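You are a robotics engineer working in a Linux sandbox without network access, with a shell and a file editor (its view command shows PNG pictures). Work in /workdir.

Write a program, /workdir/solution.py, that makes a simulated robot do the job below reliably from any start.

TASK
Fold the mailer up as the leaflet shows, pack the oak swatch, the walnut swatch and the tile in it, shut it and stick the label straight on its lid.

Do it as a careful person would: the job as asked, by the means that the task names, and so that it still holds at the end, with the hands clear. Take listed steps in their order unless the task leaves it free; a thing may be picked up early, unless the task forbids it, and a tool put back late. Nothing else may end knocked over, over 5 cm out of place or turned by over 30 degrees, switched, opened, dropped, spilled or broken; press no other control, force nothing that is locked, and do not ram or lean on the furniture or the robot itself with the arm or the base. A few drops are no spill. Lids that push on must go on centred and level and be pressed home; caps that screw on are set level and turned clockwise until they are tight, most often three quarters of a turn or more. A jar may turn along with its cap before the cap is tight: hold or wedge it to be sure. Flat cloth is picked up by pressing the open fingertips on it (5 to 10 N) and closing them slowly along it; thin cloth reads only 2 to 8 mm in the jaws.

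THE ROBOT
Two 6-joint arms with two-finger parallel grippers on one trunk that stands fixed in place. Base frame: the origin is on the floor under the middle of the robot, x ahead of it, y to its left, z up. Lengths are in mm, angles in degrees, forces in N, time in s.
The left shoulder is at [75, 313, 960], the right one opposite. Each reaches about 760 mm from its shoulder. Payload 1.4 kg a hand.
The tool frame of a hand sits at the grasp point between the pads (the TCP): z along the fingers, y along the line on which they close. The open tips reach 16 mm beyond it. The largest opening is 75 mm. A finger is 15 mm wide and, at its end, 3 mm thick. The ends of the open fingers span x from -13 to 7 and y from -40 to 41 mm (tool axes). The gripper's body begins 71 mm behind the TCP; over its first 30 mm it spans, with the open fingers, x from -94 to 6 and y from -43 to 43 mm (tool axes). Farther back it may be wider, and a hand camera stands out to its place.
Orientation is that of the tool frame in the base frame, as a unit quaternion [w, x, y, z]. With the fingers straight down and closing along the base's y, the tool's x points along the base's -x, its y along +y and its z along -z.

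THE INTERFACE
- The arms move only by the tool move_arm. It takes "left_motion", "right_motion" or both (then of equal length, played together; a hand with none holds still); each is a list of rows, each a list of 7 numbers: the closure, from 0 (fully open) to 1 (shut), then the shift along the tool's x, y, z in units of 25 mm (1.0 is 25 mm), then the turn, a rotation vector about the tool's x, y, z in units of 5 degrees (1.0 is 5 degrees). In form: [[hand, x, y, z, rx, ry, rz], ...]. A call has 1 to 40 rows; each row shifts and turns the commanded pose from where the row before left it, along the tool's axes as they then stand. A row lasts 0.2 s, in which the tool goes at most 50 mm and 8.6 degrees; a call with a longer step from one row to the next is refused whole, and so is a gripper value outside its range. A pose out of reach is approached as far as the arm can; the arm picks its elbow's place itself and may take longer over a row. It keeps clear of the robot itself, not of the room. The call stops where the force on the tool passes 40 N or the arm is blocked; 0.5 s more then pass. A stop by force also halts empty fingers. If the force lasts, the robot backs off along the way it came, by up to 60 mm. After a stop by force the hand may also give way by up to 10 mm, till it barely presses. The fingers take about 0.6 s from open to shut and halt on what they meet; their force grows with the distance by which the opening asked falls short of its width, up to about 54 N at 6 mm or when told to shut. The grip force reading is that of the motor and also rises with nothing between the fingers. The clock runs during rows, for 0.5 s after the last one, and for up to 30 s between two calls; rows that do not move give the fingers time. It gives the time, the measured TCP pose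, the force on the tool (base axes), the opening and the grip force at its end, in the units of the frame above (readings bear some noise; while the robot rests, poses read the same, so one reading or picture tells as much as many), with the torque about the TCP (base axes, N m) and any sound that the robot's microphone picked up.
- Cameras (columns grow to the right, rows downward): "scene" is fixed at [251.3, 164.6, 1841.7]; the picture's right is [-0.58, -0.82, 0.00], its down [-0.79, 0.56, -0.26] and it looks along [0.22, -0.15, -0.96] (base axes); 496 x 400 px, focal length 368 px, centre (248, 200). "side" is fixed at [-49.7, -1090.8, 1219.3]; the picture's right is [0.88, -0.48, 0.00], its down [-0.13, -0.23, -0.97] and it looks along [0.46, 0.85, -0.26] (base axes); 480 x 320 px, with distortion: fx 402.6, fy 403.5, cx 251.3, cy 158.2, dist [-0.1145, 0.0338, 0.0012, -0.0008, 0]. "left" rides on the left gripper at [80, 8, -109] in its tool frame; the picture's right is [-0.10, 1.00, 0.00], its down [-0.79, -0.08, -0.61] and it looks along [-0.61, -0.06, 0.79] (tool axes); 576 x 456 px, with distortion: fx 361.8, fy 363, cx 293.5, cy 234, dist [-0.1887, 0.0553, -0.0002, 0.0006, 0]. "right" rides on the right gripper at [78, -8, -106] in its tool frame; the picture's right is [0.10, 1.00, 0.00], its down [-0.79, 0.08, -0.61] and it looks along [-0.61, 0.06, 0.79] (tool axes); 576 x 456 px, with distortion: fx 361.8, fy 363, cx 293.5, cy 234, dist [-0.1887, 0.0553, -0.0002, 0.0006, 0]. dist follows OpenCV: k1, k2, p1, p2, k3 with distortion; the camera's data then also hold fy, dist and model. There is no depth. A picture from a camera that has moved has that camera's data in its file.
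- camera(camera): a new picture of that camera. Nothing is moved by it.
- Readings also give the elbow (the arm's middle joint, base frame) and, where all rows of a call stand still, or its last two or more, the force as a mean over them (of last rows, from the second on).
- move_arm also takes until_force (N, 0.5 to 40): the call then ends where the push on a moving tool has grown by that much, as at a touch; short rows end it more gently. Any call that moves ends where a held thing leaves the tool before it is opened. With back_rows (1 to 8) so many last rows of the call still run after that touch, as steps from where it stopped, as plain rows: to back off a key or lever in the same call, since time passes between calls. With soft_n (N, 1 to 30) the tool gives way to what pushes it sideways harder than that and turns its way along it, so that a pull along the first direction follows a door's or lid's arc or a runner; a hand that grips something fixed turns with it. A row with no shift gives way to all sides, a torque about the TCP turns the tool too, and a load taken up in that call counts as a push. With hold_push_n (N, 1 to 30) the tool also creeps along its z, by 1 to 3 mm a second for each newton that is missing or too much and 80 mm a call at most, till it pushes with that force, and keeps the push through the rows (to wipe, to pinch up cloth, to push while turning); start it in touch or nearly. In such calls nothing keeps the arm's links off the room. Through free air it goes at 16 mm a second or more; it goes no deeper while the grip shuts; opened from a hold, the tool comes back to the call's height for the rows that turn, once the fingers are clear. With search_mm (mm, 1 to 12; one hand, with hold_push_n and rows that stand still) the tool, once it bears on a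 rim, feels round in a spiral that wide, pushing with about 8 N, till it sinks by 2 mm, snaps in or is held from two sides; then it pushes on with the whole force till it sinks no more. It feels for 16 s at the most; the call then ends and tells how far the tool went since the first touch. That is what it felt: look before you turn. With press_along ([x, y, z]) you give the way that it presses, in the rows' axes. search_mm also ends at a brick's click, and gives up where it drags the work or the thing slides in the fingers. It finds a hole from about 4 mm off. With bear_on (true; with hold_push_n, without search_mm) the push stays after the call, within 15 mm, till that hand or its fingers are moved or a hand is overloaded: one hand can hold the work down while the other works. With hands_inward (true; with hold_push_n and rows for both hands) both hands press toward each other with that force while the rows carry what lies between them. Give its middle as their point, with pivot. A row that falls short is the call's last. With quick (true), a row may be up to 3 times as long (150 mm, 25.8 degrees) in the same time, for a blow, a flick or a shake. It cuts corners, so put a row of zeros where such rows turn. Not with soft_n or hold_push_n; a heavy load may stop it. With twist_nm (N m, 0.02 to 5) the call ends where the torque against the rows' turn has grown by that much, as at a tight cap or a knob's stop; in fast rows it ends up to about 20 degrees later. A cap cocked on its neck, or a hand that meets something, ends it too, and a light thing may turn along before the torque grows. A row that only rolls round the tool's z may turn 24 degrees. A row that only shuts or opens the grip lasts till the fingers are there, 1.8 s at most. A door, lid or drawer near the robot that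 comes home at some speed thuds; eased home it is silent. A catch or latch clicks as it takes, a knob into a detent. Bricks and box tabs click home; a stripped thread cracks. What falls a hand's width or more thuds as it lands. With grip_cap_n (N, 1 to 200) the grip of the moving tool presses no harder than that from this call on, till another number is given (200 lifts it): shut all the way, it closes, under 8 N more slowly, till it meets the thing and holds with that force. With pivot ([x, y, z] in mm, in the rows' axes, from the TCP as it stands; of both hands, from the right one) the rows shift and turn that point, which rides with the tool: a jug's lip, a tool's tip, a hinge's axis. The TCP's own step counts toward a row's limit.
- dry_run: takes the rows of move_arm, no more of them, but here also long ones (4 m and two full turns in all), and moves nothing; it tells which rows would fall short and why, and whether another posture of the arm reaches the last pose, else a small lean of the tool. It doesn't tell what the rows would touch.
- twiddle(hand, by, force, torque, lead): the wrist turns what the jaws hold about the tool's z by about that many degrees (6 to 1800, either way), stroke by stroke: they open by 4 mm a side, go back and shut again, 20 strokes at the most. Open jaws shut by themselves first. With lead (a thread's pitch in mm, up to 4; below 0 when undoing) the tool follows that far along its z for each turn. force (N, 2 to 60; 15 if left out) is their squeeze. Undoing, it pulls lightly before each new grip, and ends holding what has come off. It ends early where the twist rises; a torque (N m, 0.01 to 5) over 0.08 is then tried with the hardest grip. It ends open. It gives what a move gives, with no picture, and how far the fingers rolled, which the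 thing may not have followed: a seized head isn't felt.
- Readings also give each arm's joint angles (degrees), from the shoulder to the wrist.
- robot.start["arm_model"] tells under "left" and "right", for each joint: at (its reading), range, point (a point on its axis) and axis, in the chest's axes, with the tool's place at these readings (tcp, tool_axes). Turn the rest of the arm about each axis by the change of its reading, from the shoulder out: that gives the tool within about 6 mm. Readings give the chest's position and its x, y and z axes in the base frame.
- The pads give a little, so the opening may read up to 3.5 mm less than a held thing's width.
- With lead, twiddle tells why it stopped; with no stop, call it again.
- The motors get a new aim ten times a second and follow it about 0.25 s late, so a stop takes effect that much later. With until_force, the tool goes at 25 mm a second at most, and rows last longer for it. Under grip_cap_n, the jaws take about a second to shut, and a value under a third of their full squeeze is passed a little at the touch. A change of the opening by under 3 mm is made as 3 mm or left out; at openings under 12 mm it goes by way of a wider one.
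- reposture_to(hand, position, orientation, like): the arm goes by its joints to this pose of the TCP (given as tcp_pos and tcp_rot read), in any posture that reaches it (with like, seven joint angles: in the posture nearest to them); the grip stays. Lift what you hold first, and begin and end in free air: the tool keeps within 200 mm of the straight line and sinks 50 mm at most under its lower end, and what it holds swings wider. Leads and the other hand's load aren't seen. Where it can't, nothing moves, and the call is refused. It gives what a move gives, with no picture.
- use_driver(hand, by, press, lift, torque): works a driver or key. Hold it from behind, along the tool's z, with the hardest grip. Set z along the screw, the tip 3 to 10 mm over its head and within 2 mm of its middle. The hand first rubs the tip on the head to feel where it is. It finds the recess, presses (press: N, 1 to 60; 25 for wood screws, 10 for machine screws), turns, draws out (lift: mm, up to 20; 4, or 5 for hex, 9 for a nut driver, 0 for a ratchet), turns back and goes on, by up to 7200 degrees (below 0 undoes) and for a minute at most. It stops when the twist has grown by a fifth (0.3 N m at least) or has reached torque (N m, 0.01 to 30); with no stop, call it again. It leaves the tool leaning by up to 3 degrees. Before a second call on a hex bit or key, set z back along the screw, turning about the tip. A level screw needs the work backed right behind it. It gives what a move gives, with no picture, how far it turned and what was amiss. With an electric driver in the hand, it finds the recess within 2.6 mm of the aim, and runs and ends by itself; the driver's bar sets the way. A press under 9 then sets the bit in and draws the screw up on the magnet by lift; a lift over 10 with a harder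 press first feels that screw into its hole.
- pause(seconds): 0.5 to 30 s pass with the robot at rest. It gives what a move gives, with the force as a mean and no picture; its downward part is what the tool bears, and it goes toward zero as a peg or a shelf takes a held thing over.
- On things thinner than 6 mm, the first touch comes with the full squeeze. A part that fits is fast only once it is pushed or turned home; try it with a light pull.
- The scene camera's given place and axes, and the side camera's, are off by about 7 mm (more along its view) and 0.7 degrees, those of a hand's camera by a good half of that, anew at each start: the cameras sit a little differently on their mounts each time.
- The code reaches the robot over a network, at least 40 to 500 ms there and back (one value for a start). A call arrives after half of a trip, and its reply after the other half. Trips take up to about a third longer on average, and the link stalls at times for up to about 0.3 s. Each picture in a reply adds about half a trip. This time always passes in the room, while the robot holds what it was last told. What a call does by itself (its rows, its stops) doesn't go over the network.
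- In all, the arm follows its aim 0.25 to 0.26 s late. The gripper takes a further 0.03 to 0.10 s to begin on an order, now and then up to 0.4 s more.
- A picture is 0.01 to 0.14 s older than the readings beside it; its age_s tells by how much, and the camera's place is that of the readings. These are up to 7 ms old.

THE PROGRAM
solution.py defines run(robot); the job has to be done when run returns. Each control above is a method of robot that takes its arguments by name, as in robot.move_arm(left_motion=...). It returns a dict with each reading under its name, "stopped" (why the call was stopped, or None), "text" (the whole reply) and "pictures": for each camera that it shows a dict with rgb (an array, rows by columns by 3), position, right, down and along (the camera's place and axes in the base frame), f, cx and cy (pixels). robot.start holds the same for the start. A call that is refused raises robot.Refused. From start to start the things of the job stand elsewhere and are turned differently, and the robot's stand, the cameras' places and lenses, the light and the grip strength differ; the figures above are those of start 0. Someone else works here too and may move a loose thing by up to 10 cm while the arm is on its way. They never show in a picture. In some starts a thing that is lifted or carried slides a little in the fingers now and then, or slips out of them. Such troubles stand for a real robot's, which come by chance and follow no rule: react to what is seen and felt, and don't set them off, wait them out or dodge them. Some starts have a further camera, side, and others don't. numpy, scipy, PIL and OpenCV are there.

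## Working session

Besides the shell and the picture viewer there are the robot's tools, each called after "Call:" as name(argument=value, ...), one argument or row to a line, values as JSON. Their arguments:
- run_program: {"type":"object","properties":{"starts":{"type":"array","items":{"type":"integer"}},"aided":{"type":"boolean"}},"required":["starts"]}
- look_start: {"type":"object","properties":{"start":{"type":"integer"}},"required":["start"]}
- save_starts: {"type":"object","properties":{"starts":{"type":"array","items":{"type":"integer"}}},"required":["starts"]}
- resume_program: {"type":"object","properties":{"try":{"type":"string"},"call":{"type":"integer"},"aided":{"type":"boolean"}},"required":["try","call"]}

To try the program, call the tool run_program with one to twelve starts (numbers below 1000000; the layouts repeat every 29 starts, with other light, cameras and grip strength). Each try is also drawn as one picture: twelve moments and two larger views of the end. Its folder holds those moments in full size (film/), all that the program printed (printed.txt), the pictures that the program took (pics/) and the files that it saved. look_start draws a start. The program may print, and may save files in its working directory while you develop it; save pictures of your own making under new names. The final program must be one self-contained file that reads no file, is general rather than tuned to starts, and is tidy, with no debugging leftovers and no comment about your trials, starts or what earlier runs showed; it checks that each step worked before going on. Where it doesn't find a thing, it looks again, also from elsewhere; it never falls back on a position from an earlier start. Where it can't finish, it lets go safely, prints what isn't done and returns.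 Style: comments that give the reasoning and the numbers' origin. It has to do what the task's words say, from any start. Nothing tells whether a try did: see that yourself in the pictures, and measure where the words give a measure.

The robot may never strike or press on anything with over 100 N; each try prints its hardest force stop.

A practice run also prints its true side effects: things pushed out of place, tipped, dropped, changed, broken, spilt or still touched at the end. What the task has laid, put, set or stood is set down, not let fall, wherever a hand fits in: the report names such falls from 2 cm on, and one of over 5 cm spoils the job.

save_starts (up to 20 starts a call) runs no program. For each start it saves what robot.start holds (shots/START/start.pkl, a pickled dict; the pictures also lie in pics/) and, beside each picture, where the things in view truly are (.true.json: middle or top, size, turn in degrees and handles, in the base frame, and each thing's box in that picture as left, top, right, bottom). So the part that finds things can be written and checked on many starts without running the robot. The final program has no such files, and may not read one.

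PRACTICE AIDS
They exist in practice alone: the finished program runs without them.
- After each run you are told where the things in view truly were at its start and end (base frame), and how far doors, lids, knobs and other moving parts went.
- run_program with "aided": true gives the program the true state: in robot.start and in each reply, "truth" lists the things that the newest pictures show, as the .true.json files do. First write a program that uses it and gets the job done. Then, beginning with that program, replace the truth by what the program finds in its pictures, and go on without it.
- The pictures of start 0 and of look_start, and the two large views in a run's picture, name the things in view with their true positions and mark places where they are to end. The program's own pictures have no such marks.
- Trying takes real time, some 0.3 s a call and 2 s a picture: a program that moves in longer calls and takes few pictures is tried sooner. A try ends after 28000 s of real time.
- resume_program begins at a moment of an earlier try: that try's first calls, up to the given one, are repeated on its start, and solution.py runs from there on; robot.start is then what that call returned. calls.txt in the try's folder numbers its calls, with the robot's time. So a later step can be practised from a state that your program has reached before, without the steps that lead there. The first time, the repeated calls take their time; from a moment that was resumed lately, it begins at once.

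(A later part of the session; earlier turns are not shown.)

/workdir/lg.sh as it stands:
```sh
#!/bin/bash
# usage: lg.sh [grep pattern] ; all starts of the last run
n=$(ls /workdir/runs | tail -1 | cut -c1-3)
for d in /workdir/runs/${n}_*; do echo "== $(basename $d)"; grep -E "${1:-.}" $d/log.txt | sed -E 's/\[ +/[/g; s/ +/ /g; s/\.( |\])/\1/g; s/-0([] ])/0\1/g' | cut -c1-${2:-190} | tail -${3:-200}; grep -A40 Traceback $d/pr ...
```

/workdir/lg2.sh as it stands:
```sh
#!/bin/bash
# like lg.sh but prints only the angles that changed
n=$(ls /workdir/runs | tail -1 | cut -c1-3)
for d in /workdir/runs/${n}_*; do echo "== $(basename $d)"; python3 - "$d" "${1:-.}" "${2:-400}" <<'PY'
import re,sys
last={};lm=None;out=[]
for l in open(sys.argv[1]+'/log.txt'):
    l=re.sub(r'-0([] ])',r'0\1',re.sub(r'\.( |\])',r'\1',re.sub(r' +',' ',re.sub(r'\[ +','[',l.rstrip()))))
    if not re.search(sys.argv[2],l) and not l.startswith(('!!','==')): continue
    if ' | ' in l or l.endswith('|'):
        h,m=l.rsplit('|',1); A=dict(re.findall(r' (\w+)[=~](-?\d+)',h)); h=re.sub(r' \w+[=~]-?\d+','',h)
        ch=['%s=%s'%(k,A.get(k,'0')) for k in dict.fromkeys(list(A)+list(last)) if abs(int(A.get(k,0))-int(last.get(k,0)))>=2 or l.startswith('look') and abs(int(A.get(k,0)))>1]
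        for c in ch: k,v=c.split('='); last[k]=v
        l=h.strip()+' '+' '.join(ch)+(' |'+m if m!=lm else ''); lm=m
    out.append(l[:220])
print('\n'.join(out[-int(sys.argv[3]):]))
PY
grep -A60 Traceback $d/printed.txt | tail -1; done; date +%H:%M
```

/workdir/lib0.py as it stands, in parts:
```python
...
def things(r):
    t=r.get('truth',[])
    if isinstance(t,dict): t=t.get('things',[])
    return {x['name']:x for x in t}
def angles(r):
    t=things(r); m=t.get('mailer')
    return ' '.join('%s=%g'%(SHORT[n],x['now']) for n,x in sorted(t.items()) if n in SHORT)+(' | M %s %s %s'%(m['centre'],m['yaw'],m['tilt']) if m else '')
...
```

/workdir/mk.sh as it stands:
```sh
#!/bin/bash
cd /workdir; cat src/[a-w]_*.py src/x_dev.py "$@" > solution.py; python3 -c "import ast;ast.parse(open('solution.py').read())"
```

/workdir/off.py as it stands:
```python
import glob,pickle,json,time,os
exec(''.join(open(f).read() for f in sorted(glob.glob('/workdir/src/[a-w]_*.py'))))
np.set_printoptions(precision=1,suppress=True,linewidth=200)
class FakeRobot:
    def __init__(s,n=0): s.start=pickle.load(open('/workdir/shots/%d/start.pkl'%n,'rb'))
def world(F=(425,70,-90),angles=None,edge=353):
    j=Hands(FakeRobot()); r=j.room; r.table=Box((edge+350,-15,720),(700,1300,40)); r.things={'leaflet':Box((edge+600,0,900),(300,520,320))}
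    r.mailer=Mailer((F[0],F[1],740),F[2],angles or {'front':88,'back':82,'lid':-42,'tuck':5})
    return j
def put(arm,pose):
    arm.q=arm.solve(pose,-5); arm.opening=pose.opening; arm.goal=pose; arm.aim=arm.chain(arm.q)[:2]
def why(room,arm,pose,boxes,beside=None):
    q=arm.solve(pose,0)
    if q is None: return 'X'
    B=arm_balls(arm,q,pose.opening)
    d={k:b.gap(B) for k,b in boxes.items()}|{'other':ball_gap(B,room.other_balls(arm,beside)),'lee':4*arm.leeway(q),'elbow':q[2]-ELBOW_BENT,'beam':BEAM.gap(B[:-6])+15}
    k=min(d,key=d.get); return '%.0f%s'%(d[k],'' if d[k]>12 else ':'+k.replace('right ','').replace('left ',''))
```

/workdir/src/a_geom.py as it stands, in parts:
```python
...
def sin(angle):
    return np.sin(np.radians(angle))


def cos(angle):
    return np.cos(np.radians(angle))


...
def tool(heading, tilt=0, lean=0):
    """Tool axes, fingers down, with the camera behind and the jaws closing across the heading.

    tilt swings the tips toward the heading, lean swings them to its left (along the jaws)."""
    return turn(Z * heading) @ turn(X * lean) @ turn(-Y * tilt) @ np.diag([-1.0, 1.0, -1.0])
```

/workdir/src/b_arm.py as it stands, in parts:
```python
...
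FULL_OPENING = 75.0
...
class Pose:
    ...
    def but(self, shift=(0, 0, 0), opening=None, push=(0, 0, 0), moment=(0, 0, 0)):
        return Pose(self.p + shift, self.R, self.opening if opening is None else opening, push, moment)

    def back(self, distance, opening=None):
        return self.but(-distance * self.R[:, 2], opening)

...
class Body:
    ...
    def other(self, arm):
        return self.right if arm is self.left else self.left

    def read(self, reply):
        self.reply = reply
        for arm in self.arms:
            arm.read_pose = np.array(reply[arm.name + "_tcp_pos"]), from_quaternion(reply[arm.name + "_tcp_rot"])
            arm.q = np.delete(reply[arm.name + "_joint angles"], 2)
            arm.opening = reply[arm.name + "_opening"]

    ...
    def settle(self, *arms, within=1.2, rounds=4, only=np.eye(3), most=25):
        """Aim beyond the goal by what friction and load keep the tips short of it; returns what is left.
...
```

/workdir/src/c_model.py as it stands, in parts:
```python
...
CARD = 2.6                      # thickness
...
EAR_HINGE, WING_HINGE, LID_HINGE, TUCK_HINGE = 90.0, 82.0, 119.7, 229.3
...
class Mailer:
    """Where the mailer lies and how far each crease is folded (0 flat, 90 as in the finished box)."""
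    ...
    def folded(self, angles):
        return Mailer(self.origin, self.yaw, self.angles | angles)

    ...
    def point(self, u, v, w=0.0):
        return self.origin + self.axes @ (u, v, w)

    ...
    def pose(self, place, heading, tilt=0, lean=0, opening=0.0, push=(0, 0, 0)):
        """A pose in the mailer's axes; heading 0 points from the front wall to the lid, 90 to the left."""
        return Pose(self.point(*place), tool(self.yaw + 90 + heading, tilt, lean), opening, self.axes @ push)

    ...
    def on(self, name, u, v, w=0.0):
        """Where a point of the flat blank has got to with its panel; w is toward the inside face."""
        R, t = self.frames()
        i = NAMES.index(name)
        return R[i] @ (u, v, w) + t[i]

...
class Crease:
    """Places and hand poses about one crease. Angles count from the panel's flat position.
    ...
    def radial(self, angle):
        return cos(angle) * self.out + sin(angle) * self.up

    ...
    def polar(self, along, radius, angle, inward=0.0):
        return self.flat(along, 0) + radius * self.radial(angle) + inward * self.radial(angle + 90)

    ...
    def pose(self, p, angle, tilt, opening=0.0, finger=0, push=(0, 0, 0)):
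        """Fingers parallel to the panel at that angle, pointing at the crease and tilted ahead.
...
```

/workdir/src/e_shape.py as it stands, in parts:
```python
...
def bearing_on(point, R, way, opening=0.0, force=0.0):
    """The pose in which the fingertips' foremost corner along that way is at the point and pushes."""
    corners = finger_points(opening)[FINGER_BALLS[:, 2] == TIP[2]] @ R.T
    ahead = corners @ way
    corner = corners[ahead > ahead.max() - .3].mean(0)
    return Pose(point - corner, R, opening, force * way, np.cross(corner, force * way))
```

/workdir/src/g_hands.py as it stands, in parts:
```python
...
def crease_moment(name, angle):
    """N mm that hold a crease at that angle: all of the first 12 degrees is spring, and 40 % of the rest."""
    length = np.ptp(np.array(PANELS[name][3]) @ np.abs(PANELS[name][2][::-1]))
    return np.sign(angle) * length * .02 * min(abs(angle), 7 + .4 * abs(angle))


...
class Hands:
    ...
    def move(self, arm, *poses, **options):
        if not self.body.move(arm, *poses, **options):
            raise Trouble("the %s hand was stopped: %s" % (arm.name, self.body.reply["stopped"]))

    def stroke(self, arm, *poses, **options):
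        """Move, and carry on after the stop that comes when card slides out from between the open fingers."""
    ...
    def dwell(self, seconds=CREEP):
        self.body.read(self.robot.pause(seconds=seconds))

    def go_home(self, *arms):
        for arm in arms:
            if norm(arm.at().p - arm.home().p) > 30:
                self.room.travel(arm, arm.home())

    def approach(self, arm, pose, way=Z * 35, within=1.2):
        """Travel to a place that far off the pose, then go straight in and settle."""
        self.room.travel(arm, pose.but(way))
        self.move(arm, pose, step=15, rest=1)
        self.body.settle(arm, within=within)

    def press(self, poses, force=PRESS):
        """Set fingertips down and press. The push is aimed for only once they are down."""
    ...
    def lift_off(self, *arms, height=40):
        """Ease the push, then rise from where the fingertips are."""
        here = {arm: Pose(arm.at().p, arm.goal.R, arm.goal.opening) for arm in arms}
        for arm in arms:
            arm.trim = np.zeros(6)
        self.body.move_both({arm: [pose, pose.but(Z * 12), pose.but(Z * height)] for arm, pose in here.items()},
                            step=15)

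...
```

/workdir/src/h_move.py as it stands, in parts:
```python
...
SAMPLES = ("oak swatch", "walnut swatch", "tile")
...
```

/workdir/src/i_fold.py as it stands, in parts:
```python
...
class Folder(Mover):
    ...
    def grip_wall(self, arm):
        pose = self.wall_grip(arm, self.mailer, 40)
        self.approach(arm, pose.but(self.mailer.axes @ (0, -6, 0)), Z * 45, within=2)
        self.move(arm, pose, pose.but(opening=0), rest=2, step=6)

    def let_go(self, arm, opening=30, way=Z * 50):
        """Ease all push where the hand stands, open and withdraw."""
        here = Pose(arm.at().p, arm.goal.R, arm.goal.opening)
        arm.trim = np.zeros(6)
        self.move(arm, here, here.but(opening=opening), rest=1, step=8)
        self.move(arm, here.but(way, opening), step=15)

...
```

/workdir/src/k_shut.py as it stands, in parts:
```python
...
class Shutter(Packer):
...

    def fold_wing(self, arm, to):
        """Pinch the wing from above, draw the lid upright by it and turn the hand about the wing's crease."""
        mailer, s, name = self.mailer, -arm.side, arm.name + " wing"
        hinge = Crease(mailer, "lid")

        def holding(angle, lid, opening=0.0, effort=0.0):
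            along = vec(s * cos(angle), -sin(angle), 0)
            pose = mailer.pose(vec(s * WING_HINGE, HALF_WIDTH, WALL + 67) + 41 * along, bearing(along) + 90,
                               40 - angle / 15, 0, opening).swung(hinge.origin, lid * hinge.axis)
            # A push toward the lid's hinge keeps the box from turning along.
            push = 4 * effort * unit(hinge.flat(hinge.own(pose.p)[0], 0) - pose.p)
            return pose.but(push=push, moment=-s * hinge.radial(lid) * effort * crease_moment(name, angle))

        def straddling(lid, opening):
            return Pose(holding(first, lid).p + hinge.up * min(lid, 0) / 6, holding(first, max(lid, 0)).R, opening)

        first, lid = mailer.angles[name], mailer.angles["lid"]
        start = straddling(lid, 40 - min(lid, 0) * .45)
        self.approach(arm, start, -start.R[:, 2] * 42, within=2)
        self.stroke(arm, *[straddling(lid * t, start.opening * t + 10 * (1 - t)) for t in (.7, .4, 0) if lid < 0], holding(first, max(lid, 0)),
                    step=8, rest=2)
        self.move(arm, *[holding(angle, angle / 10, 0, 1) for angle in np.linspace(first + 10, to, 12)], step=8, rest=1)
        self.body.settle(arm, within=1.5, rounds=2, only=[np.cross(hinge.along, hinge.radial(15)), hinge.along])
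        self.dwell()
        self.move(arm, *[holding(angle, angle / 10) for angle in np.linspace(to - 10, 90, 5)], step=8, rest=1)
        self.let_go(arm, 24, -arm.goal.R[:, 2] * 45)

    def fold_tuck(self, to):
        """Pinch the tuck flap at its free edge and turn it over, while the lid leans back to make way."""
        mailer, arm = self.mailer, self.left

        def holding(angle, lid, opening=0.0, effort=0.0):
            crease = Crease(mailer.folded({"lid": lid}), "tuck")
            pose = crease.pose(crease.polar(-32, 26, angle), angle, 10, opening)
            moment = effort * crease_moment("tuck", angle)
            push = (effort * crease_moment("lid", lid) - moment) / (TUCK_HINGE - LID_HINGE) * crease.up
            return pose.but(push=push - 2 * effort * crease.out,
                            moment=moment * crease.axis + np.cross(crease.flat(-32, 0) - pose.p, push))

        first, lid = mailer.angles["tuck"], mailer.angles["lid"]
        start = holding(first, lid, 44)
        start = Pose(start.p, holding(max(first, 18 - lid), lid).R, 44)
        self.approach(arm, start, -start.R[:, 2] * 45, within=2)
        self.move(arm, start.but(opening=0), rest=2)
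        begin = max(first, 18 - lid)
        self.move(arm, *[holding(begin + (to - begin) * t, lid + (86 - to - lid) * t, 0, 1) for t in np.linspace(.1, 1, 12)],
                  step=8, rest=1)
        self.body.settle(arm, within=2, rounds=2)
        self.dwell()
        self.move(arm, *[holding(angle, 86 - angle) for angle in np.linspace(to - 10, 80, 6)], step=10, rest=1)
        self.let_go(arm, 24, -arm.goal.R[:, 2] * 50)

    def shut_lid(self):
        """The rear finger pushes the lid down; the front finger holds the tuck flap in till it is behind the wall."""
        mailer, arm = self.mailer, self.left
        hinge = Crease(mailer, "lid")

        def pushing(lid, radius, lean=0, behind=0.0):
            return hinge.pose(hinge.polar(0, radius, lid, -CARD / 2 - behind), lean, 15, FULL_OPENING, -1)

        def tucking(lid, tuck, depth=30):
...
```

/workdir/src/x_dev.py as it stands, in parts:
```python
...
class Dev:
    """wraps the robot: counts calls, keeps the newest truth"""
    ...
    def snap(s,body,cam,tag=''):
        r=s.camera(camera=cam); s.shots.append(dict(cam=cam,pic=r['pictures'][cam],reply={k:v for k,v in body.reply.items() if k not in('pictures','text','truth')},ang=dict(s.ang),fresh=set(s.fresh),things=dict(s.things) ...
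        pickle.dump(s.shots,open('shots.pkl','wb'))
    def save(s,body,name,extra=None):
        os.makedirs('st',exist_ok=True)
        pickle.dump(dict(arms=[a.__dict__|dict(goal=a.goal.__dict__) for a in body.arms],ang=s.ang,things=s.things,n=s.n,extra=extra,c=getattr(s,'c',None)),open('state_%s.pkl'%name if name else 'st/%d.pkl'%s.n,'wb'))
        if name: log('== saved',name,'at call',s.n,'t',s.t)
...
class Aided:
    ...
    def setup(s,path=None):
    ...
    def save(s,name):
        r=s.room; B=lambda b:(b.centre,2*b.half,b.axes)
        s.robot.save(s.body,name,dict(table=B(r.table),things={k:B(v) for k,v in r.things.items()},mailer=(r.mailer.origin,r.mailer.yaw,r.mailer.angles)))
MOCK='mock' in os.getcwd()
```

View /workdir/runs/049_start0/film.png

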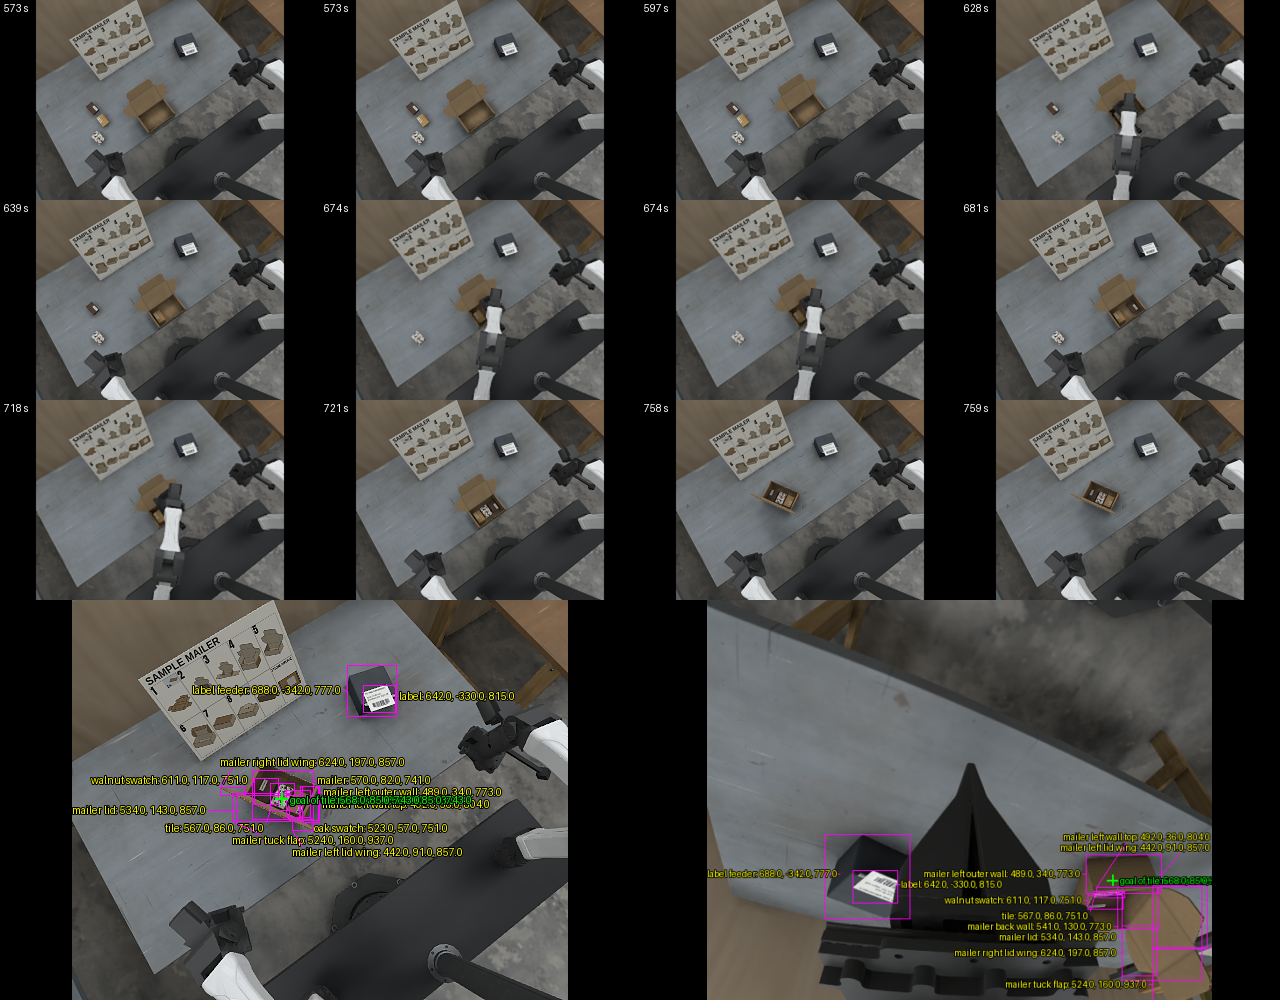

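```bash
cd /workdir && python3 - <<'E'
p='src/k_shut.py'; s=open(p).read()
old=s[s.index("    def fold_wing"):s.index("    def fold_tuck")]
new='''    def raise_lid(self):
        """The left hand holds the box; a right finger behind the wing draws the lid up, and past upright."""
        mailer, arm = self.mailer, self.right
        hinge = Crease(mailer, "lid", -1)

        def behind(lid, clear=0.0):
            return hinge.pose(hinge.polar(WING_HINGE + 18, 78, lid, -CARD / 2 - clear), max(lid, 0), 40, 60, -1)

        lid = mailer.angles["lid"]
        self.grip_wall(self.left)
        self.move(self.left, self.left.goal.but(push=-Z * 6))
        start = behind(lid).but(-hinge.up * (12 - 25 * sin(min(lid, 0))))
        self.approach(arm, start, -start.R[:, 2] * 45, within=2)
        self.stroke(arm, *[behind(angle) for angle in np.linspace(lid + 10, 20, 7)], step=8, rest=1)
        self.dwell()
        self.stroke(arm, behind(0, 12), behind(0, 12).back(50), step=12)
        self.let_go(self.left)

    def hold_lid(self, arm):
        """Pinch lid and tuck flap as one from above, hold them upright and press the box down by them."""
        hinge = Crease(self.mailer, "lid", arm.side)

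        def holding(lid, opening=0.0):
            return hinge.pose(hinge.polar(-38 * arm.side, 93, lid), max(lid, 0), 35, opening)

        lid = self.mailer.angles["lid"]
        start = holding(lid, 60)
        self.approach(arm, start, Z * 85, within=2)
        self.move(arm, holding(lid, 10), holding(0), step=6, rest=2)
        self.move(arm, holding(0).but(push=-Z * 10), rest=1)
        self.body.settle(arm, only=(X, Y))

    def fold_wing(self, arm, to):
        """With the lid held upright, shut fingers push the wing round its crease."""
        mailer, s, name = self.mailer.folded({"lid": 0}), -arm.side, arm.name + " wing"
        crease, holder = Crease(mailer, name), self.body.other(arm)

        def finger(angle, effort=0.0, clear=0.0):
            R = tool(mailer.yaw + 90 + s * np.interp(angle, (60, 150), (90, 22)), 56)
            return bearing_on(crease.polar(5, 42, angle, -CARD / 2 - clear), R, crease.radial(angle + 90), 0,
                              effort * crease_moment(name, angle) / 42)

        self.hold_lid(holder)
        first = mailer.angles[name]
        start = finger(first, 0, 22)
        self.approach(arm, start, -start.R[:, 2] * 30, within=2)
        self.move(arm, *[finger(angle, .6) for angle in np.linspace(first + 5, to - 4, 12)], step=8, rest=1)
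        self.move(arm, finger(to, .6), rest=1)
        self.body.settle(arm, only=[crease.radial(to + 90)], within=.8)
        self.dwell()
        arm.trim = np.zeros(6)
        self.move(arm, *[finger(angle) for angle in np.linspace(to - 10, 85, 5)], finger(85, 0, 25), step=10)
        self.let_go(holder, 40, Z * 85)

'''
s=s.replace(old,new)
s=s.replace('''        first, lid = mailer.angles["tuck"], mailer.angles["lid"]
''','''        self.press({self.right: bearing_on(mailer.point(90, -25, 66), tool(mailer.yaw + 160, 55), -Z)}, 10)
        first, lid = mailer.angles["tuck"], mailer.angles["lid"]
''')
s=s.replace('''        self.let_go(arm, 24, -arm.goal.R[:, 2] * 50)
''','''        self.let_go(arm, 24, -arm.goal.R[:, 2] * 50)
        self.lift_off(self.right)
''')
open(p,'w').write(s)
E
cat > e28.py <<'E'
class J(Aided,Shutter): pass
def run(robot):
    j=J(Dev(robot)); j.setup('049_start0/state_packed.pkl'); L,R=j.body.arms; room=j.room
    look=j.look
    def look2(*a,**k):
        look(*a,**k)
        for n in SAMPLES: room.things.pop(n,0)
    j.look=look2
    j.raise_lid(); room.mailer=j.mailer.folded({'lid':0}); j.go_home(L,R); j.look(); j.save('raised')
    for arm in (L,R):
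        j.fold_wing(arm,149); room.mailer=j.mailer.folded({arm.name+' wing':90,'lid':0}); j.go_home(arm,j.body.other(arm)); j.look(); j.save('wing_'+arm.name)
        assert j.mailer.angles[arm.name+' wing']>75
    j.fold_tuck(140); room.mailer=j.mailer.folded({'tuck':80,'lid':3}); j.go_home(L,R); j.look(); j.save('tuck')
    assert j.mailer.angles['tuck']>60
    j.look=lambda:None if MOCK else j.robot.snap(j.body,'scene')
    j.shut_lid(); room.mailer=j.mailer.folded({'lid':90}); j.go_home(L); look2(); j.dwell(); look2(); j.save('shut')
E
cat > t.py <<'E'
from off import *
C=Crease(Mailer((420,0,740),-90,{'back':90}),'left wing'); print(C.origin,C.out,C.up,C.along)
C=Crease(Mailer((420,0,740),-90,{'back':90}),'lid'); print(C.origin,C.out,C.up,C.along)
E
python3 t.py
```

```text
[476.5  82.  684.8] [-0.  1.  0.] [-1. -0.  0.] [0. 0. 1.]
[476.5   0.  804.5] [0. 0. 1.] [-1. -0.  0.] [ 0. -1.  0.]
```

```bash
cd /workdir && sed -i 's/crease.polar(5, 42, angle/crease.polar(LID_HINGE + 66, 42, angle/' src/k_shut.py && ./mk.sh e28.py && python3 mock.py runs/049_start0/state_packed.pkl
```

```text
mock ok, t=148
```

Call:
resume_program(
  try="049_start0",
  call=412,
  aided=true,
)

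```text
start 0: the program crashed; ended at 933 s after 108 calls; force stops 0; side effects: fs box lid is still touched; fs box flap is still touched; picture: runs/050_start0/film.png
truly, at the start (base frame, mm): mailer middle [438.0, -3.0, 741.0], turned -88.0 degrees; oak swatch middle [640.0, 194.0, 748.0], turned 129.0 degrees; mailer inside top [442.0, -2.0, 743.0], turned -88.0 degrees; walnut swatch middle [683.0, 360.0, 748.0], turned 10.0 degrees; tile middle [446.0, 298.0, 748.0], turned 61.0 degrees; label middle [642.0, -330.0, 815.0], turned -105.0 degrees; mailer front wall middle [350.0, -5.0, 741.0], turned to -0.0 degrees (shut 90.0, open 0.0); mailer right front ear middle [355.0, -120.0, 741.0], turned to -0.0 degrees (shut 90.0, open 0.0); mailer left front ear middle [348.0, 110.0, 741.0], turned to -0.0 degrees (shut 90.0, open 0.0); mailer right outer wall middle [442.0, -127.0, 741.0], turned to -0.0 degrees (shut 90.0, open 0.0); mailer right wall top middle [443.0, -162.0, 741.0], turned to 0.0 degrees (shut 90.0, open 0.0); mailer right inner wall middle [444.0, -197.0, 741.0], turned to 0.0 degrees (shut 90.0, open 0.0); mailer left outer wall middle [434.0, 122.0, 741.0], turned to -0.0 degrees (shut 90.0, open 0.0); mailer back wall middle [526.0, 0.0, 741.0], turned to -0.0 degrees (shut 90.0, open 0.0); mailer right back ear middle [528.0, -115.0, 741.0], turned to 0.0 degrees (shut 90.0, open 0.0); mailer left wall top middle [433.0, 157.0, 741.0], turned to 0.0 degrees (shut 90.0, open 0.0)
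truly, at the end (base frame, mm): mailer middle [389.0, -1.0, 741.0], turned -88.0 degrees; oak swatch middle [407.0, 54.0, 751.0], turned -178.0 degrees; mailer inside top [393.0, 0.0, 743.0], turned -88.0 degrees; walnut swatch middle [411.0, -51.0, 751.0], turned 2.0 degrees; tile middle [409.0, 0.0, 751.0], turned 2.0 degrees; label middle [642.0, -330.0, 815.0], turned -105.0 degrees; mailer tuck flap middle [362.0, -2.0, 887.0], turned to 82.1 degrees (shut 90.0, open 0.0); mailer lid middle [416.0, 0.0, 851.0], turned to 30.7 degrees (shut 90.0, open 0.0); mailer right lid wing middle [400.0, -84.0, 839.0], turned to 85.9 degrees (shut 90.0, open 0.0); mailer left lid wing middle [393.0, 83.0, 839.0], turned to 86.5 degrees (shut 90.0, open 0.0); mailer front wall middle [333.0, -3.0, 773.0], turned to 89.4 degrees (shut 90.0, open 0.0); mailer right wall top middle [393.0, -91.0, 805.0], turned to 84.6 degrees (shut 90.0, open 0.0); mailer left wall top middle [386.0, 90.0, 804.0], turned to 91.6 degrees (shut 90.0, open 0.0); mailer back wall middle [445.0, 2.0, 773.0], turned to 90.8 degrees (shut 90.0, open 0.0); mailer right inner wall middle [393.0, -87.0, 774.0], turned to 94.7 degrees (shut 90.0, open 0.0); mailer left inner wall middle [386.0, 86.0, 773.0], turned to 87.7 degrees (shut 90.0, open 0.0)
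truly, parts that move: mailer front wall turns from 90 (shut) to 0 (open) degrees: -0 at the start, -0 to 90.9 on the way, 89.4 at the end; mailer right front ear turns from 90 (shut) to 0 (open) degrees: -0 at the start, -0 to -0 on the way, -0 at the end; mailer left front ear turns from 90 (shut) to 0 (open) degrees: -0 at the start, -0 to -0 on the way, -0 at the end; mailer right outer wall turns from 90 (shut) to 0 (open) degrees: -0 at the start, -0 to 89.8 on the way, 89.6 at the end; mailer right wall top turns from 90 (shut) to 0 (open) degrees: 0 at the start, 0 to 84.7 on the way, 84.6 at the end; mailer right inner wall turns from 90 (shut) to 0 (open) degrees: 0 at the start, 0 to 94.7 on the way, 94.7 at the end; mailer left outer wall turns from 90 (shut) to 0 (open) degrees: -0 at the start, -0 to 89.6 on the way, 89.6 at the end; mailer back wall turns from 90 (shut) to 0 (open) degrees: -0 at the start, -0 to 91.2 on the way, 90.8 at the end
Traceback (most recent call last):
  File "solution.py", line 1667, in run
    j.shut_lid(); room.mailer=j.mailer.folded({'lid':90}); j.go_home(L); look2(); j.dwell(); look2(); j.save('shut')
    ~~~~~~~~~~^^
  File "solution.py", line 1540, in shut_lid
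    self.move(arm, arm.goal.but(push=-Z * 8), rest=2)
    ~~~~~~~~~^^^^^^^^^^^^^^^^^^^^^^^^^^^^^^^^^^^^^^^^
  File "solution.py", line 962, in move
    raise Trouble("the %s hand was stopped: %s" % (arm.name, self.body.reply["stopped"]))
<run_path>.Trouble: the left hand was stopped: stopped in row 4 (left hand): the arm was blocked; the commanded pose is now the measured one
```

```bash
cd /workdir && ./lg2.sh 'look|fold_|shut|let_go|lift|hold|raise|settled' 90
```

```text
== 050_start0
#415 settled l [-50 -63 39] e[0 -1 -1] F[-1 1 0] o40 F=90 B=90 RFe=90 LFe=90 RBe=90 LBe=90 Ro=90 Lo=90 Rt=85 Lt=93 Ri=95 Li=87 lid=-44 tuck=9 | 409 9 741 y-89 t0
#417 raise_lid l [-49 -58 39] e[1 -1 -1] F[2 1 7] o3  | 405 9 741 y-89 t0
#420 settled r [95 110 123] e[1 0 -1] F[2 -3 0] o60 
#421 raise_lid r [96 15 138] e[1 14 6] F[0 3 1] o60 lid=6 tuck=5 Rw=4 | 404 8 742 y-89 t0
#423 raise_lid r [127 38 179] e[0 -1 -6] F[0 -1 -1] o60 lid=-8 tuck=9 Rw=2 | 404 8 741 y-90 t0
#424 let_go l [-49 -60 38] e[0 -1 -1] F[0 0 0] o30 
#425 let_go l [-49 -60 85] e[0 -1 -4] F[0 -1 -2] o30 
look F=90 B=91 RFe=90 LFe=90 RBe=90 LBe=90 Ro=90 Lo=90 Rt=85 Lt=92 Ri=95 Li=87 lid=-8 tuck=9 Rw=2
== saved raised at call 428 t 758.2
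#432 settled r [31 65 160] e[-1 -1 -1] F[0 2 0] o60 
#433 hold_lid r [31 56 162] e[-1 2 1] F[0 2 1] o2 tuck=3 lid=0 | 405 9 741 y-90 t0
#434 hold_lid r [30 57 163] e[-2 3 2] F[0 0 10] o2 
#438 settled r [31 55 164] e[-2 1 2] F[0 3 9] o2 
#441 settled l [-125 80 129] e[-1 0 -2] F[1 0 0] o0 
#442 fold_wing l [-53 27 122] e[0 1 -2] F[-2 -3 0] o0 tuck=1 Lw=142
#443 fold_wing l [-50 30 124] e[1 1 0] F[-1 -2 0] o0 Lw=147
#445 settled l [-49 28 123] e[2 -1 -1] F[-1 1 0] o0 
#447 fold_wing l [-117 16 121] e[0 0 -2] F[1 -1 0] o0 Lw=86
#448 let_go r [33 55 162] e[1 0 -2] F[0 0 1] o40 lid=-8 tuck=9
#449 let_go r [33 55 246] e[1 0 -2] F[4 -6 -4] o40 
look F=90 B=91 RFe=90 LFe=90 RBe=90 LBe=90 Ro=90 Lo=90 Rt=85 Lt=92 Ri=95 Li=87 lid=-8 tuck=9 Lw=86
== saved wing_left at call 452 t 807.5
#456 settled l [-32 66 162] e[0 0 1] F[-1 -3 -1] o60 
#457 hold_lid l [-32 58 163] e[0 4 2] F[1 3 1] o2 tuck=2 lid=0 | 407 8 742 y-90 t0
#458 hold_lid l [-30 57 166] e[2 3 4] F[-1 0 9] o2  | 407 8 741 y-90 t0
#462 settled l [-32 56 166] e[1 2 4] F[1 1 9] o2 
#466 settled r [124 79 131] e[0 0 0] F[0 0 0] o0 
#467 fold_wing r [52 27 131] e[-1 1 8] F[3 -3 -2] o0 Rw=142 tuck=0
#468 fold_wing r [51 30 132] e[-1 1 8] F[4 -4 -1] o0 Rw=147
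#472 settled r [50 27 132] e[-1 -1 8] F[-1 2 0] o0 Rw=145
#474 fold_wing r [120 14 120] e[3 -2 -3] F[-1 -1 -2] o0 Rw=86
#475 let_go l [-32 57 167] e[-1 3 1] F[-1 -3 -1] o40 lid=-7 tuck=9
#476 let_go l [-32 55 250] e[-1 1 -1] F[-2 -3 0] o40 
look F=90 B=91 RFe=90 LFe=90 RBe=90 LBe=90 Ro=90 Lo=90 Rt=85 Lt=92 Ri=95 Li=87 lid=-7 tuck=9 Rw=86 Lw=86
== saved wing_right at call 479 t 859.6
#482 settled r [86 -25 76] e[0 -1 -1] F[2 -1 0] o0 
#485 settled l [-26 66 201] e[-1 1 1] F[0 -1 1] o44 
#486 fold_tuck l [-26 65 198] e[-1 -1 -2] F[1 1 2] o2 tuck=26 | 408 8 741 y-90 t0
#487 fold_tuck l [-24 116 137] e[1 1 5] F[-2 -3 6] o2 B=89 lid=-47 tuck=136
#489 settled l [-24 116 135] e[2 1 3] F[-1 0 5] o2 
#491 fold_tuck l [-23 17 172] e[2 3 -3] F[2 1 -1] o2 lid=7 tuck=80 | 408 9 741 y-90 t0
#492 let_go l [-23 18 172] e[0 1 1] F[0 -1 1] o24 lid=-3
#493 let_go l [-32 -30 171] e[-1 2 -3] F[2 2 -5] o24 lid=-7
#494 lift_off r [91 -28 103] e[4 -3 -6] F[0 -2 -2] o0 
look F=90 B=90 RFe=90 LFe=90 RBe=90 LBe=90 Ro=90 Lo=90 Rt=85 Lt=92 Ri=95 Li=87 lid=-7 tuck=81 Rw=86 Lw=86
== saved tuck at call 497 t 903.3
#503 settled l [7 38 158] e[0 0 2] F[1 1 2] o75 
#504 shut_lid l [8 -31 129] e[1 8 5] F[0 2 0] o75 lid=30 | 403 8 742 y-91 t0
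#506 shut_lid l [10 -10 140] e[3 10 25] F[-2 -2 6] o57 lid=17 tuck=101 | 391 5 741 y-91 t0
#508 settled l [10 -2 129] e[3 18 14] F[-1 -2 12] o57 lid=46 tuck=94 Rw=88 Lw=88 | 395 5 760 y-91 t20
#510 shut_lid l [12 4 119] e[5 30 20] F[-1 1 13] o58 lid=61 | 400 4 770 y-90 t30
#512 settled l [11 2 119] e[4 28 20] F[-2 4 15] o58 tuck=92 | 399 4 770 y-90 t31
#514 shut_lid l [10 -1 116] e[3 30 28] F[-3 4 18] o58  | 399 3 769 y-90 t30
#516 shut_lid l [15 -39 116] e[8 13 23] F[-2 1 19] o75 lid=31 tuck=81 Rw=86 Lw=86 | 389 0 741 y-88 t0
#518 shut_lid l [15 -45 107] e[8 28 40] F[-6 3 25] o75 lid=34 | 389 -1 742 y-88 t0
!! #520 stopped stopped in row 4 (left hand): the arm was blocked; the commanded pose is now the measured one
#520 shut_lid l [17 -31 114] e[0 0 0] F[0 1 1] o75 lid=30 | 389 -1 741 y-88 t0
<run_path>.Trouble: the left hand was stopped: stopped in row 4 (left hand): the arm was blocked; the commanded pose is now the measured one
02:27
```

```bash
cd /workdir && python3 - <<'E'
p='src/k_shut.py'; s=open(p).read()
old=s[s.index("    def shut_lid"):]
new='''    def hold_rim(self):
        """The right hand holds the box down by the top of its side wall, leaning well away from the lid."""
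        mailer = self.mailer
        self.press({self.right: bearing_on(mailer.point(91, -25, 66), tool(mailer.yaw + 160, 62), -Z)}, 10)

    def shut_lid(self):
        """The rear finger pushes the lid down; the front finger holds the tuck flap in till it is behind the wall."""
        mailer, arm = self.mailer, self.left
        hinge = Crease(mailer, "lid")

        def pushing(lid, radius, behind=0.0, effort=0.0):
            return hinge.pose(hinge.polar(-15, radius, lid, -CARD / 2 - behind), 0, 22, FULL_OPENING, -1,
                              effort * crease_moment("lid", lid) / radius * hinge.radial(lid + 90))

        def tucking(lid, tuck, depth, lean):
            tip = mailer.folded({"lid": lid, "tuck": tuck}).on("tuck", -15, TUCK_HINGE + depth, -CARD / 2)
            opening = ((tip - hinge.origin) @ hinge.radial(lid + 90) + CARD / 2) / cos(lid - lean)
            return hinge.pose(tip, lean, 22, opening, 1, -Z * 2)

        lid = mailer.angles["lid"]
        self.hold_rim()
        self.approach(arm, pushing(lid, 92, 10), Z * 45, within=2)
        self.stroke(arm, *[pushing(angle, 88, 0, 1) for angle in np.linspace(10, 48, 5)], step=8, rest=1)
        self.body.settle(arm, within=1.5, rounds=2)
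        self.look()
        self.stroke(arm, tucking(48, 90, 26, 0), step=5, rest=3, grip_cap_n=20)
        self.look()
        self.stroke(arm, tucking(49, 104, 28, 8), tucking(50, 116, 30, 16), step=4, rest=2)
        self.body.settle(arm, within=1.5, rounds=2)
        self.look()
        self.stroke(arm, tucking(55, 117, 30, 18), tucking(59, 116, 30, 20), step=4, rest=1)
        self.body.settle(arm, within=1.5, rounds=2)
        self.look()
        self.stroke(arm, tucking(64, 112, 28, 20), tucking(68, 108, 26, 20), step=4, rest=1)
        self.look()
        self.stroke(arm, pushing(70, 78, 0, 1), step=6, rest=1, grip_cap_n=200)
        self.look()
        self.stroke(arm, pushing(80, 85, 0, 1), pushing(90, 92, 0, 1), step=6, rest=1)
        self.look()
        self.move(arm, arm.goal.but(push=-Z * 8), rest=2)
        self.look()
        self.dwell()
        self.lift_off(arm, height=70)
        self.lift_off(self.right)
'''
s=s.replace(old,new)
s=s.replace('''        self.press({self.right: bearing_on(mailer.point(90, -25, 66), tool(mailer.yaw + 160, 55), -Z)}, 10)
''','''        self.hold_rim()
''')
open(p,'w').write(s)
s=open('e28.py').read()
s=s.replace("049_start0/state_packed","050_start0/state_raised").replace("    j.raise_lid(); room.mailer=j.mailer.folded({'lid':0}); j.go_home(L,R); j.look(); j.save('raised')\n","").replace("149","157").replace("j.go_home(L); look2()","j.go_home(L,R); look2()")
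open('e28.py','w').write(s)
E
./mk.sh e28.py && python3 mock.py runs/050_start0/state_raised.pkl
```

```text
mock ok, t=132
```

Call:
resume_program(
  try="050_start0",
  call=428,
  aided=true,
)

```text
start 0: the program ran to its end; ended at 971 s after 111 calls; force stops 0; side effects: none; picture: runs/051_start0/film.png
truly, at the start (base frame, mm): mailer middle [438.0, -3.0, 741.0], turned -88.0 degrees; oak swatch middle [640.0, 194.0, 748.0], turned 129.0 degrees; mailer inside top [442.0, -2.0, 743.0], turned -88.0 degrees; walnut swatch middle [683.0, 360.0, 748.0], turned 10.0 degrees; tile middle [446.0, 298.0, 748.0], turned 61.0 degrees; label middle [642.0, -330.0, 815.0], turned -105.0 degrees; mailer front wall middle [350.0, -5.0, 741.0], turned to -0.0 degrees (shut 90.0, open 0.0); mailer right front ear middle [355.0, -120.0, 741.0], turned to -0.0 degrees (shut 90.0, open 0.0); mailer left front ear middle [348.0, 110.0, 741.0], turned to -0.0 degrees (shut 90.0, open 0.0); mailer right outer wall middle [442.0, -127.0, 741.0], turned to -0.0 degrees (shut 90.0, open 0.0); mailer right wall top middle [443.0, -162.0, 741.0], turned to 0.0 degrees (shut 90.0, open 0.0); mailer right inner wall middle [444.0, -197.0, 741.0], turned to 0.0 degrees (shut 90.0, open 0.0); mailer left outer wall middle [434.0, 122.0, 741.0], turned to -0.0 degrees (shut 90.0, open 0.0); mailer back wall middle [526.0, 0.0, 741.0], turned to -0.0 degrees (shut 90.0, open 0.0); mailer right back ear middle [528.0, -115.0, 741.0], turned to 0.0 degrees (shut 90.0, open 0.0); mailer left wall top middle [433.0, 157.0, 741.0], turned to 0.0 degrees (shut 90.0, open 0.0)
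truly, at the end (base frame, mm): mailer middle [406.0, 8.0, 741.0], turned -90.0 degrees; oak swatch middle [413.0, 62.0, 751.0], turned 179.0 degrees; mailer inside top [410.0, 8.0, 743.0], turned -90.0 degrees; walnut swatch middle [417.0, -46.0, 751.0], turned 2.0 degrees; tile middle [414.0, 8.0, 751.0], turned 0.0 degrees; label middle [642.0, -330.0, 815.0], turned -105.0 degrees; mailer left lid wing middle [403.0, 90.0, 819.0], turned to 89.9 degrees (shut 90.0, open 0.0); mailer left wall top middle [407.0, 98.0, 804.0], turned to 92.1 degrees (shut 90.0, open 0.0); mailer right wall top middle [406.0, -82.0, 805.0], turned to 84.5 degrees (shut 90.0, open 0.0); mailer right lid wing middle [403.0, -74.0, 819.0], turned to 90.3 degrees (shut 90.0, open 0.0); mailer left outer wall middle [407.0, 102.0, 773.0], turned to 89.6 degrees (shut 90.0, open 0.0); mailer left inner wall middle [407.0, 94.0, 773.0], turned to 87.2 degrees (shut 90.0, open 0.0); mailer right outer wall middle [406.0, -85.0, 773.0], turned to 89.6 degrees (shut 90.0, open 0.0); mailer right inner wall middle [406.0, -78.0, 774.0], turned to 94.8 degrees (shut 90.0, open 0.0); mailer tuck flap middle [349.0, 8.0, 856.0], turned to 65.5 degrees (shut 90.0, open 0.0); mailer lid middle [417.0, 8.0, 837.0], turned to 52.1 degrees (shut 90.0, open 0.0)
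truly, parts that move: mailer front wall turns from 90 (shut) to 0 (open) degrees: -0 at the start, -0 to 90.9 on the way, 90.9 at the end; mailer right front ear turns from 90 (shut) to 0 (open) degrees: -0 at the start, -0 to -0 on the way, -0 at the end; mailer left front ear turns from 90 (shut) to 0 (open) degrees: -0 at the start, -0 to -0 on the way, -0 at the end; mailer right outer wall turns from 90 (shut) to 0 (open) degrees: -0 at the start, -0 to 89.7 on the way, 89.6 at the end; mailer right wall top turns from 90 (shut) to 0 (open) degrees: 0 at the start, 0 to 84.7 on the way, 84.5 at the end; mailer right inner wall turns from 90 (shut) to 0 (open) degrees: 0 at the start, 0 to 94.8 on the way, 94.8 at the end; mailer left outer wall turns from 90 (shut) to 0 (open) degrees: -0 at the start, -0 to 89.6 on the way, 89.6 at the end; mailer back wall turns from 90 (shut) to 0 (open) degrees: -0 at the start, -0 to 91.2 on the way, 91.2 at the end
```

```bash
cd /workdir && ./lg2.sh 'look|fold_|shut|lift|settled' 90
```

```text
== 051_start0
#433 settled r [32 67 161] e[0 1 0] F[-1 1 -1] o60 F=90 B=91 RFe=90 LFe=90 RBe=90 LBe=90 Ro=90 Lo=90 Rt=85 Lt=92 Ri=95 Li=87 lid=-8 tuck=9 Rw=2 | 404 8 741 y-90 t0
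#439 settled r [32 55 164] e[-1 1 2] F[2 -1 8] o2 tuck=1 lid=0 | 406 9 741 y-90 t0
#444 settled l [-124 81 130] e[0 1 0] F[0 -2 0] o0 
#445 fold_wing l [-46 33 126] e[2 3 3] F[-3 -1 0] o0 Lw=154
#446 fold_wing l [-43 36 129] e[2 3 5] F[-1 -3 0] o0 Lw=158
#448 settled l [-44 32 129] e[2 0 5] F[0 1 0] o0 Lw=154
#450 fold_wing l [-117 16 120] e[0 0 -3] F[1 -3 -1] o0 Lw=90
look F=90 B=91 RFe=90 LFe=90 RBe=90 LBe=90 Ro=90 Lo=90 Rt=85 Lt=92 Ri=95 Li=87 lid=-8 tuck=9 Lw=90
== saved wing_left at call 455 t 810.4
#458 settled l [-31 65 161] e[2 -1 0] F[-1 -3 -1] o60 
#464 settled l [-30 54 163] e[2 1 1] F[1 2 9] o2 tuck=2 lid=0 | 407 8 741 y-90 t0
#469 settled r [125 79 129] e[0 0 -1] F[1 1 0] o0 
#470 fold_wing r [46 30 130] e[-1 0 7] F[1 -2 0] o0 Rw=152
#471 fold_wing r [43 33 131] e[-2 1 7] F[2 -2 -1] o0 Rw=157
#474 settled r [44 31 130] e[-2 -1 7] F[0 0 0] o0 Rw=154
#476 fold_wing r [118 13 118] e[1 -3 -5] F[-1 0 -2] o0 Rw=90
look F=90 B=91 RFe=90 LFe=90 RBe=90 LBe=90 Ro=90 Lo=90 Rt=85 Lt=92 Ri=95 Li=87 lid=-7 tuck=9 Rw=90 Lw=90
== saved wing_right at call 481 t 861.7
#485 settled r [87 -24 78] e[-1 0 0] F[1 -1 0] o0 
#489 settled l [-25 67 199] e[0 1 -1] F[1 2 1] o44 
#490 fold_tuck l [-25 65 198] e[1 -1 -3] F[-1 -2 0] o2 tuck=25 | 409 8 741 y-91 t0
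#491 fold_tuck l [-22 115 140] e[3 0 8] F[0 0 4] o2 B=89 lid=-45 tuck=134 | 409 9 741 y-91 t0
#493 settled l [-23 117 136] e[2 2 4] F[2 0 6] o2 lid=-47 tuck=136 | 408 9 741 y-91 t0
#495 fold_tuck l [-23 17 171] e[2 3 -3] F[3 2 2] o2 lid=8 tuck=78
#498 lift_off r [90 -24 104] e[1 -3 -6] F[0 -1 -1] o0 lid=-6 tuck=81
look F=90 B=90 RFe=90 LFe=90 RBe=90 LBe=90 Ro=90 Lo=90 Rt=85 Lt=92 Ri=95 Li=87 lid=-6 tuck=81 Rw=90 Lw=90
== saved tuck at call 501 t 907.6
#505 settled r [87 -24 77] e[-1 0 -1] F[-1 0 0] o0 
#509 settled l [-9 40 156] e[0 1 -1] F[-1 -1 0] o75 
#510 shut_lid l [-9 -41 128] e[-1 5 2] F[2 2 1] o75 lid=43
#512 settled l [-8 -45 127] e[1 2 1] F[1 2 2] o75  | 406 9 741 y-90 t0
#514 shut_lid l [-9 -28 121] e[0 -5 0] F[-2 -4 1] o46 tuck=92 | 399 9 741 y-89 t0
#516 shut_lid l [-8 -32 107] e[1 -11 -6] F[1 0 2] o35 lid=54 tuck=111 | 401 9 741 y-89 t0
#518 settled l [-11 -22 113] e[-2 -1 0] F[0 -2 1] o35 lid=51 tuck=108 | 409 9 741 y-92 t0
#520 shut_lid l [-9 -22 103] e[0 4 4] F[1 0 2] o35 lid=56 tuck=110 | 413 9 741 y-91 t0
#522 settled l [-8 -23 102] e[0 2 3] F[-1 -1 3] o36 
#524 shut_lid l [-8 -25 99] e[1 6 10] F[0 0 7] o39 lid=59 tuck=104
#526 shut_lid l [-7 -44 97] e[2 11 2] F[0 1 2] o75 lid=62 tuck=81 | 409 8 741 y-91 t0
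#528 shut_lid l [-6 -54 73] e[3 19 6] F[0 3 1] o75 lid=81 tuck=76 | 407 8 741 y-90 t0
#530 shut_lid l [-5 -55 70] e[3 19 3] F[-3 -1 7] o75 lid=84 tuck=65
#533 lift_off l [-6 -52 137] e[-1 3 -3] F[1 1 -2] o75 lid=52 | 406 8 741 y-90 t0
#534 lift_off r [108 -54 73] e[3 -3 -4] F[-1 0 -3] o0 
look F=91 B=91 RFe=90 LFe=90 RBe=90 LBe=90 Ro=90 Lo=90 Rt=84 Lt=92 Ri=95 Li=87 lid=52 tuck=66 Rw=90 Lw=90
look F=91 B=91 RFe=90 LFe=90 RBe=90 LBe=90 Ro=90 Lo=90 Rt=84 Lt=92 Ri=95 Li=87 lid=52 tuck=66 Rw=90 Lw=90
== saved shut at call 539 t 970.9
02:32
```

```bash
cd /workdir && python3 - <<'E'
p='src/k_shut.py'; s=open(p).read()
old=s[s.index("    def shut_lid"):]
new='''    def shut_lid(self):
        """The rear finger pushes the lid down; the front finger holds the tuck flap in till it is behind the wall."""
        mailer, arm, depth = self.mailer, self.left, 33
        hinge = Crease(mailer, "lid")

        def pushing(lid, lean=0, opening=FULL_OPENING, force=1.2, radius=TUCK_HINGE - LID_HINGE - depth):
            return hinge.pose(hinge.polar(-15, radius, lid, -CARD / 2), lean, 22, opening, -1,
                              force * hinge.radial(lid + 90))

        def tucking(lid, tuck):
            """Both fingertips at the same depth down either side of the crease."""
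            half = 90 - tuck / 2
            return pushing(lid, lid - half, 2 * depth * sin(half) + CARD * cos(half))

        lid = mailer.angles["lid"]
        self.hold_rim()
        self.approach(arm, pushing(lid, force=0, radius=92).but(-hinge.up * 10), Z * 45, within=2)
        self.stroke(arm, *[pushing(angle, radius=92 - angle * .3) for angle in np.linspace(10, 48, 5)], step=8, rest=1)
        self.body.settle(arm, within=1.5, rounds=2)
        self.look()
        self.stroke(arm, tucking(48, 85), step=5, rest=3, grip_cap_n=20)
        self.look()
        self.stroke(arm, *[tucking(47, tuck) for tuck in (95, 105, 115, 125, 135)], step=4, rest=2)
        self.body.settle(arm, within=1.5, rounds=2)
        self.look()
        self.stroke(arm, *[tucking(lid, 135) for lid in (54, 61, 68)], step=4, rest=1)
        self.body.settle(arm, within=1.5, rounds=3)
        self.look()
        self.stroke(arm, pushing(70, 30, 38, 2.5), pushing(72, 15, 50, 3), pushing(74, 5, 62, 3), step=3, rest=1)
        self.look()
        self.stroke(arm, pushing(82, 0, 70, 3), pushing(90, 0, 75, 3), step=6, rest=1, grip_cap_n=200)
        self.look()
        self.move(arm, pushing(90, force=10), rest=2)
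        self.look()
        self.dwell()
        self.lift_off(arm, height=70)
        self.lift_off(self.right)
'''
s=s.replace(old,new)
open(p,'w').write(s)
E
cat > e29.py <<'E'
class J(Aided,Shutter): pass
def run(robot):
    j=J(Dev(robot)); j.setup('051_start0/state_tuck.pkl'); L,R=j.body.arms; room=j.room
    look=j.look
    j.look=lambda:None
    j.shut_lid(); room.mailer=j.mailer.folded({'lid':90}); j.go_home(L,R); look(); j.dwell(); look(); j.save('shut')
E
./mk.sh e29.py && python3 mock.py runs/051_start0/state_tuck.pkl
```

```text
!! leeway 2.3 left
#506 approach l [ -8.  39. 158.] e[0. 0. 0.] F[-1.  0. -1.] o75 F~90 B~90 RFe~90 LFe~90 RBe~90 LBe~9
mock ok, t=37
```

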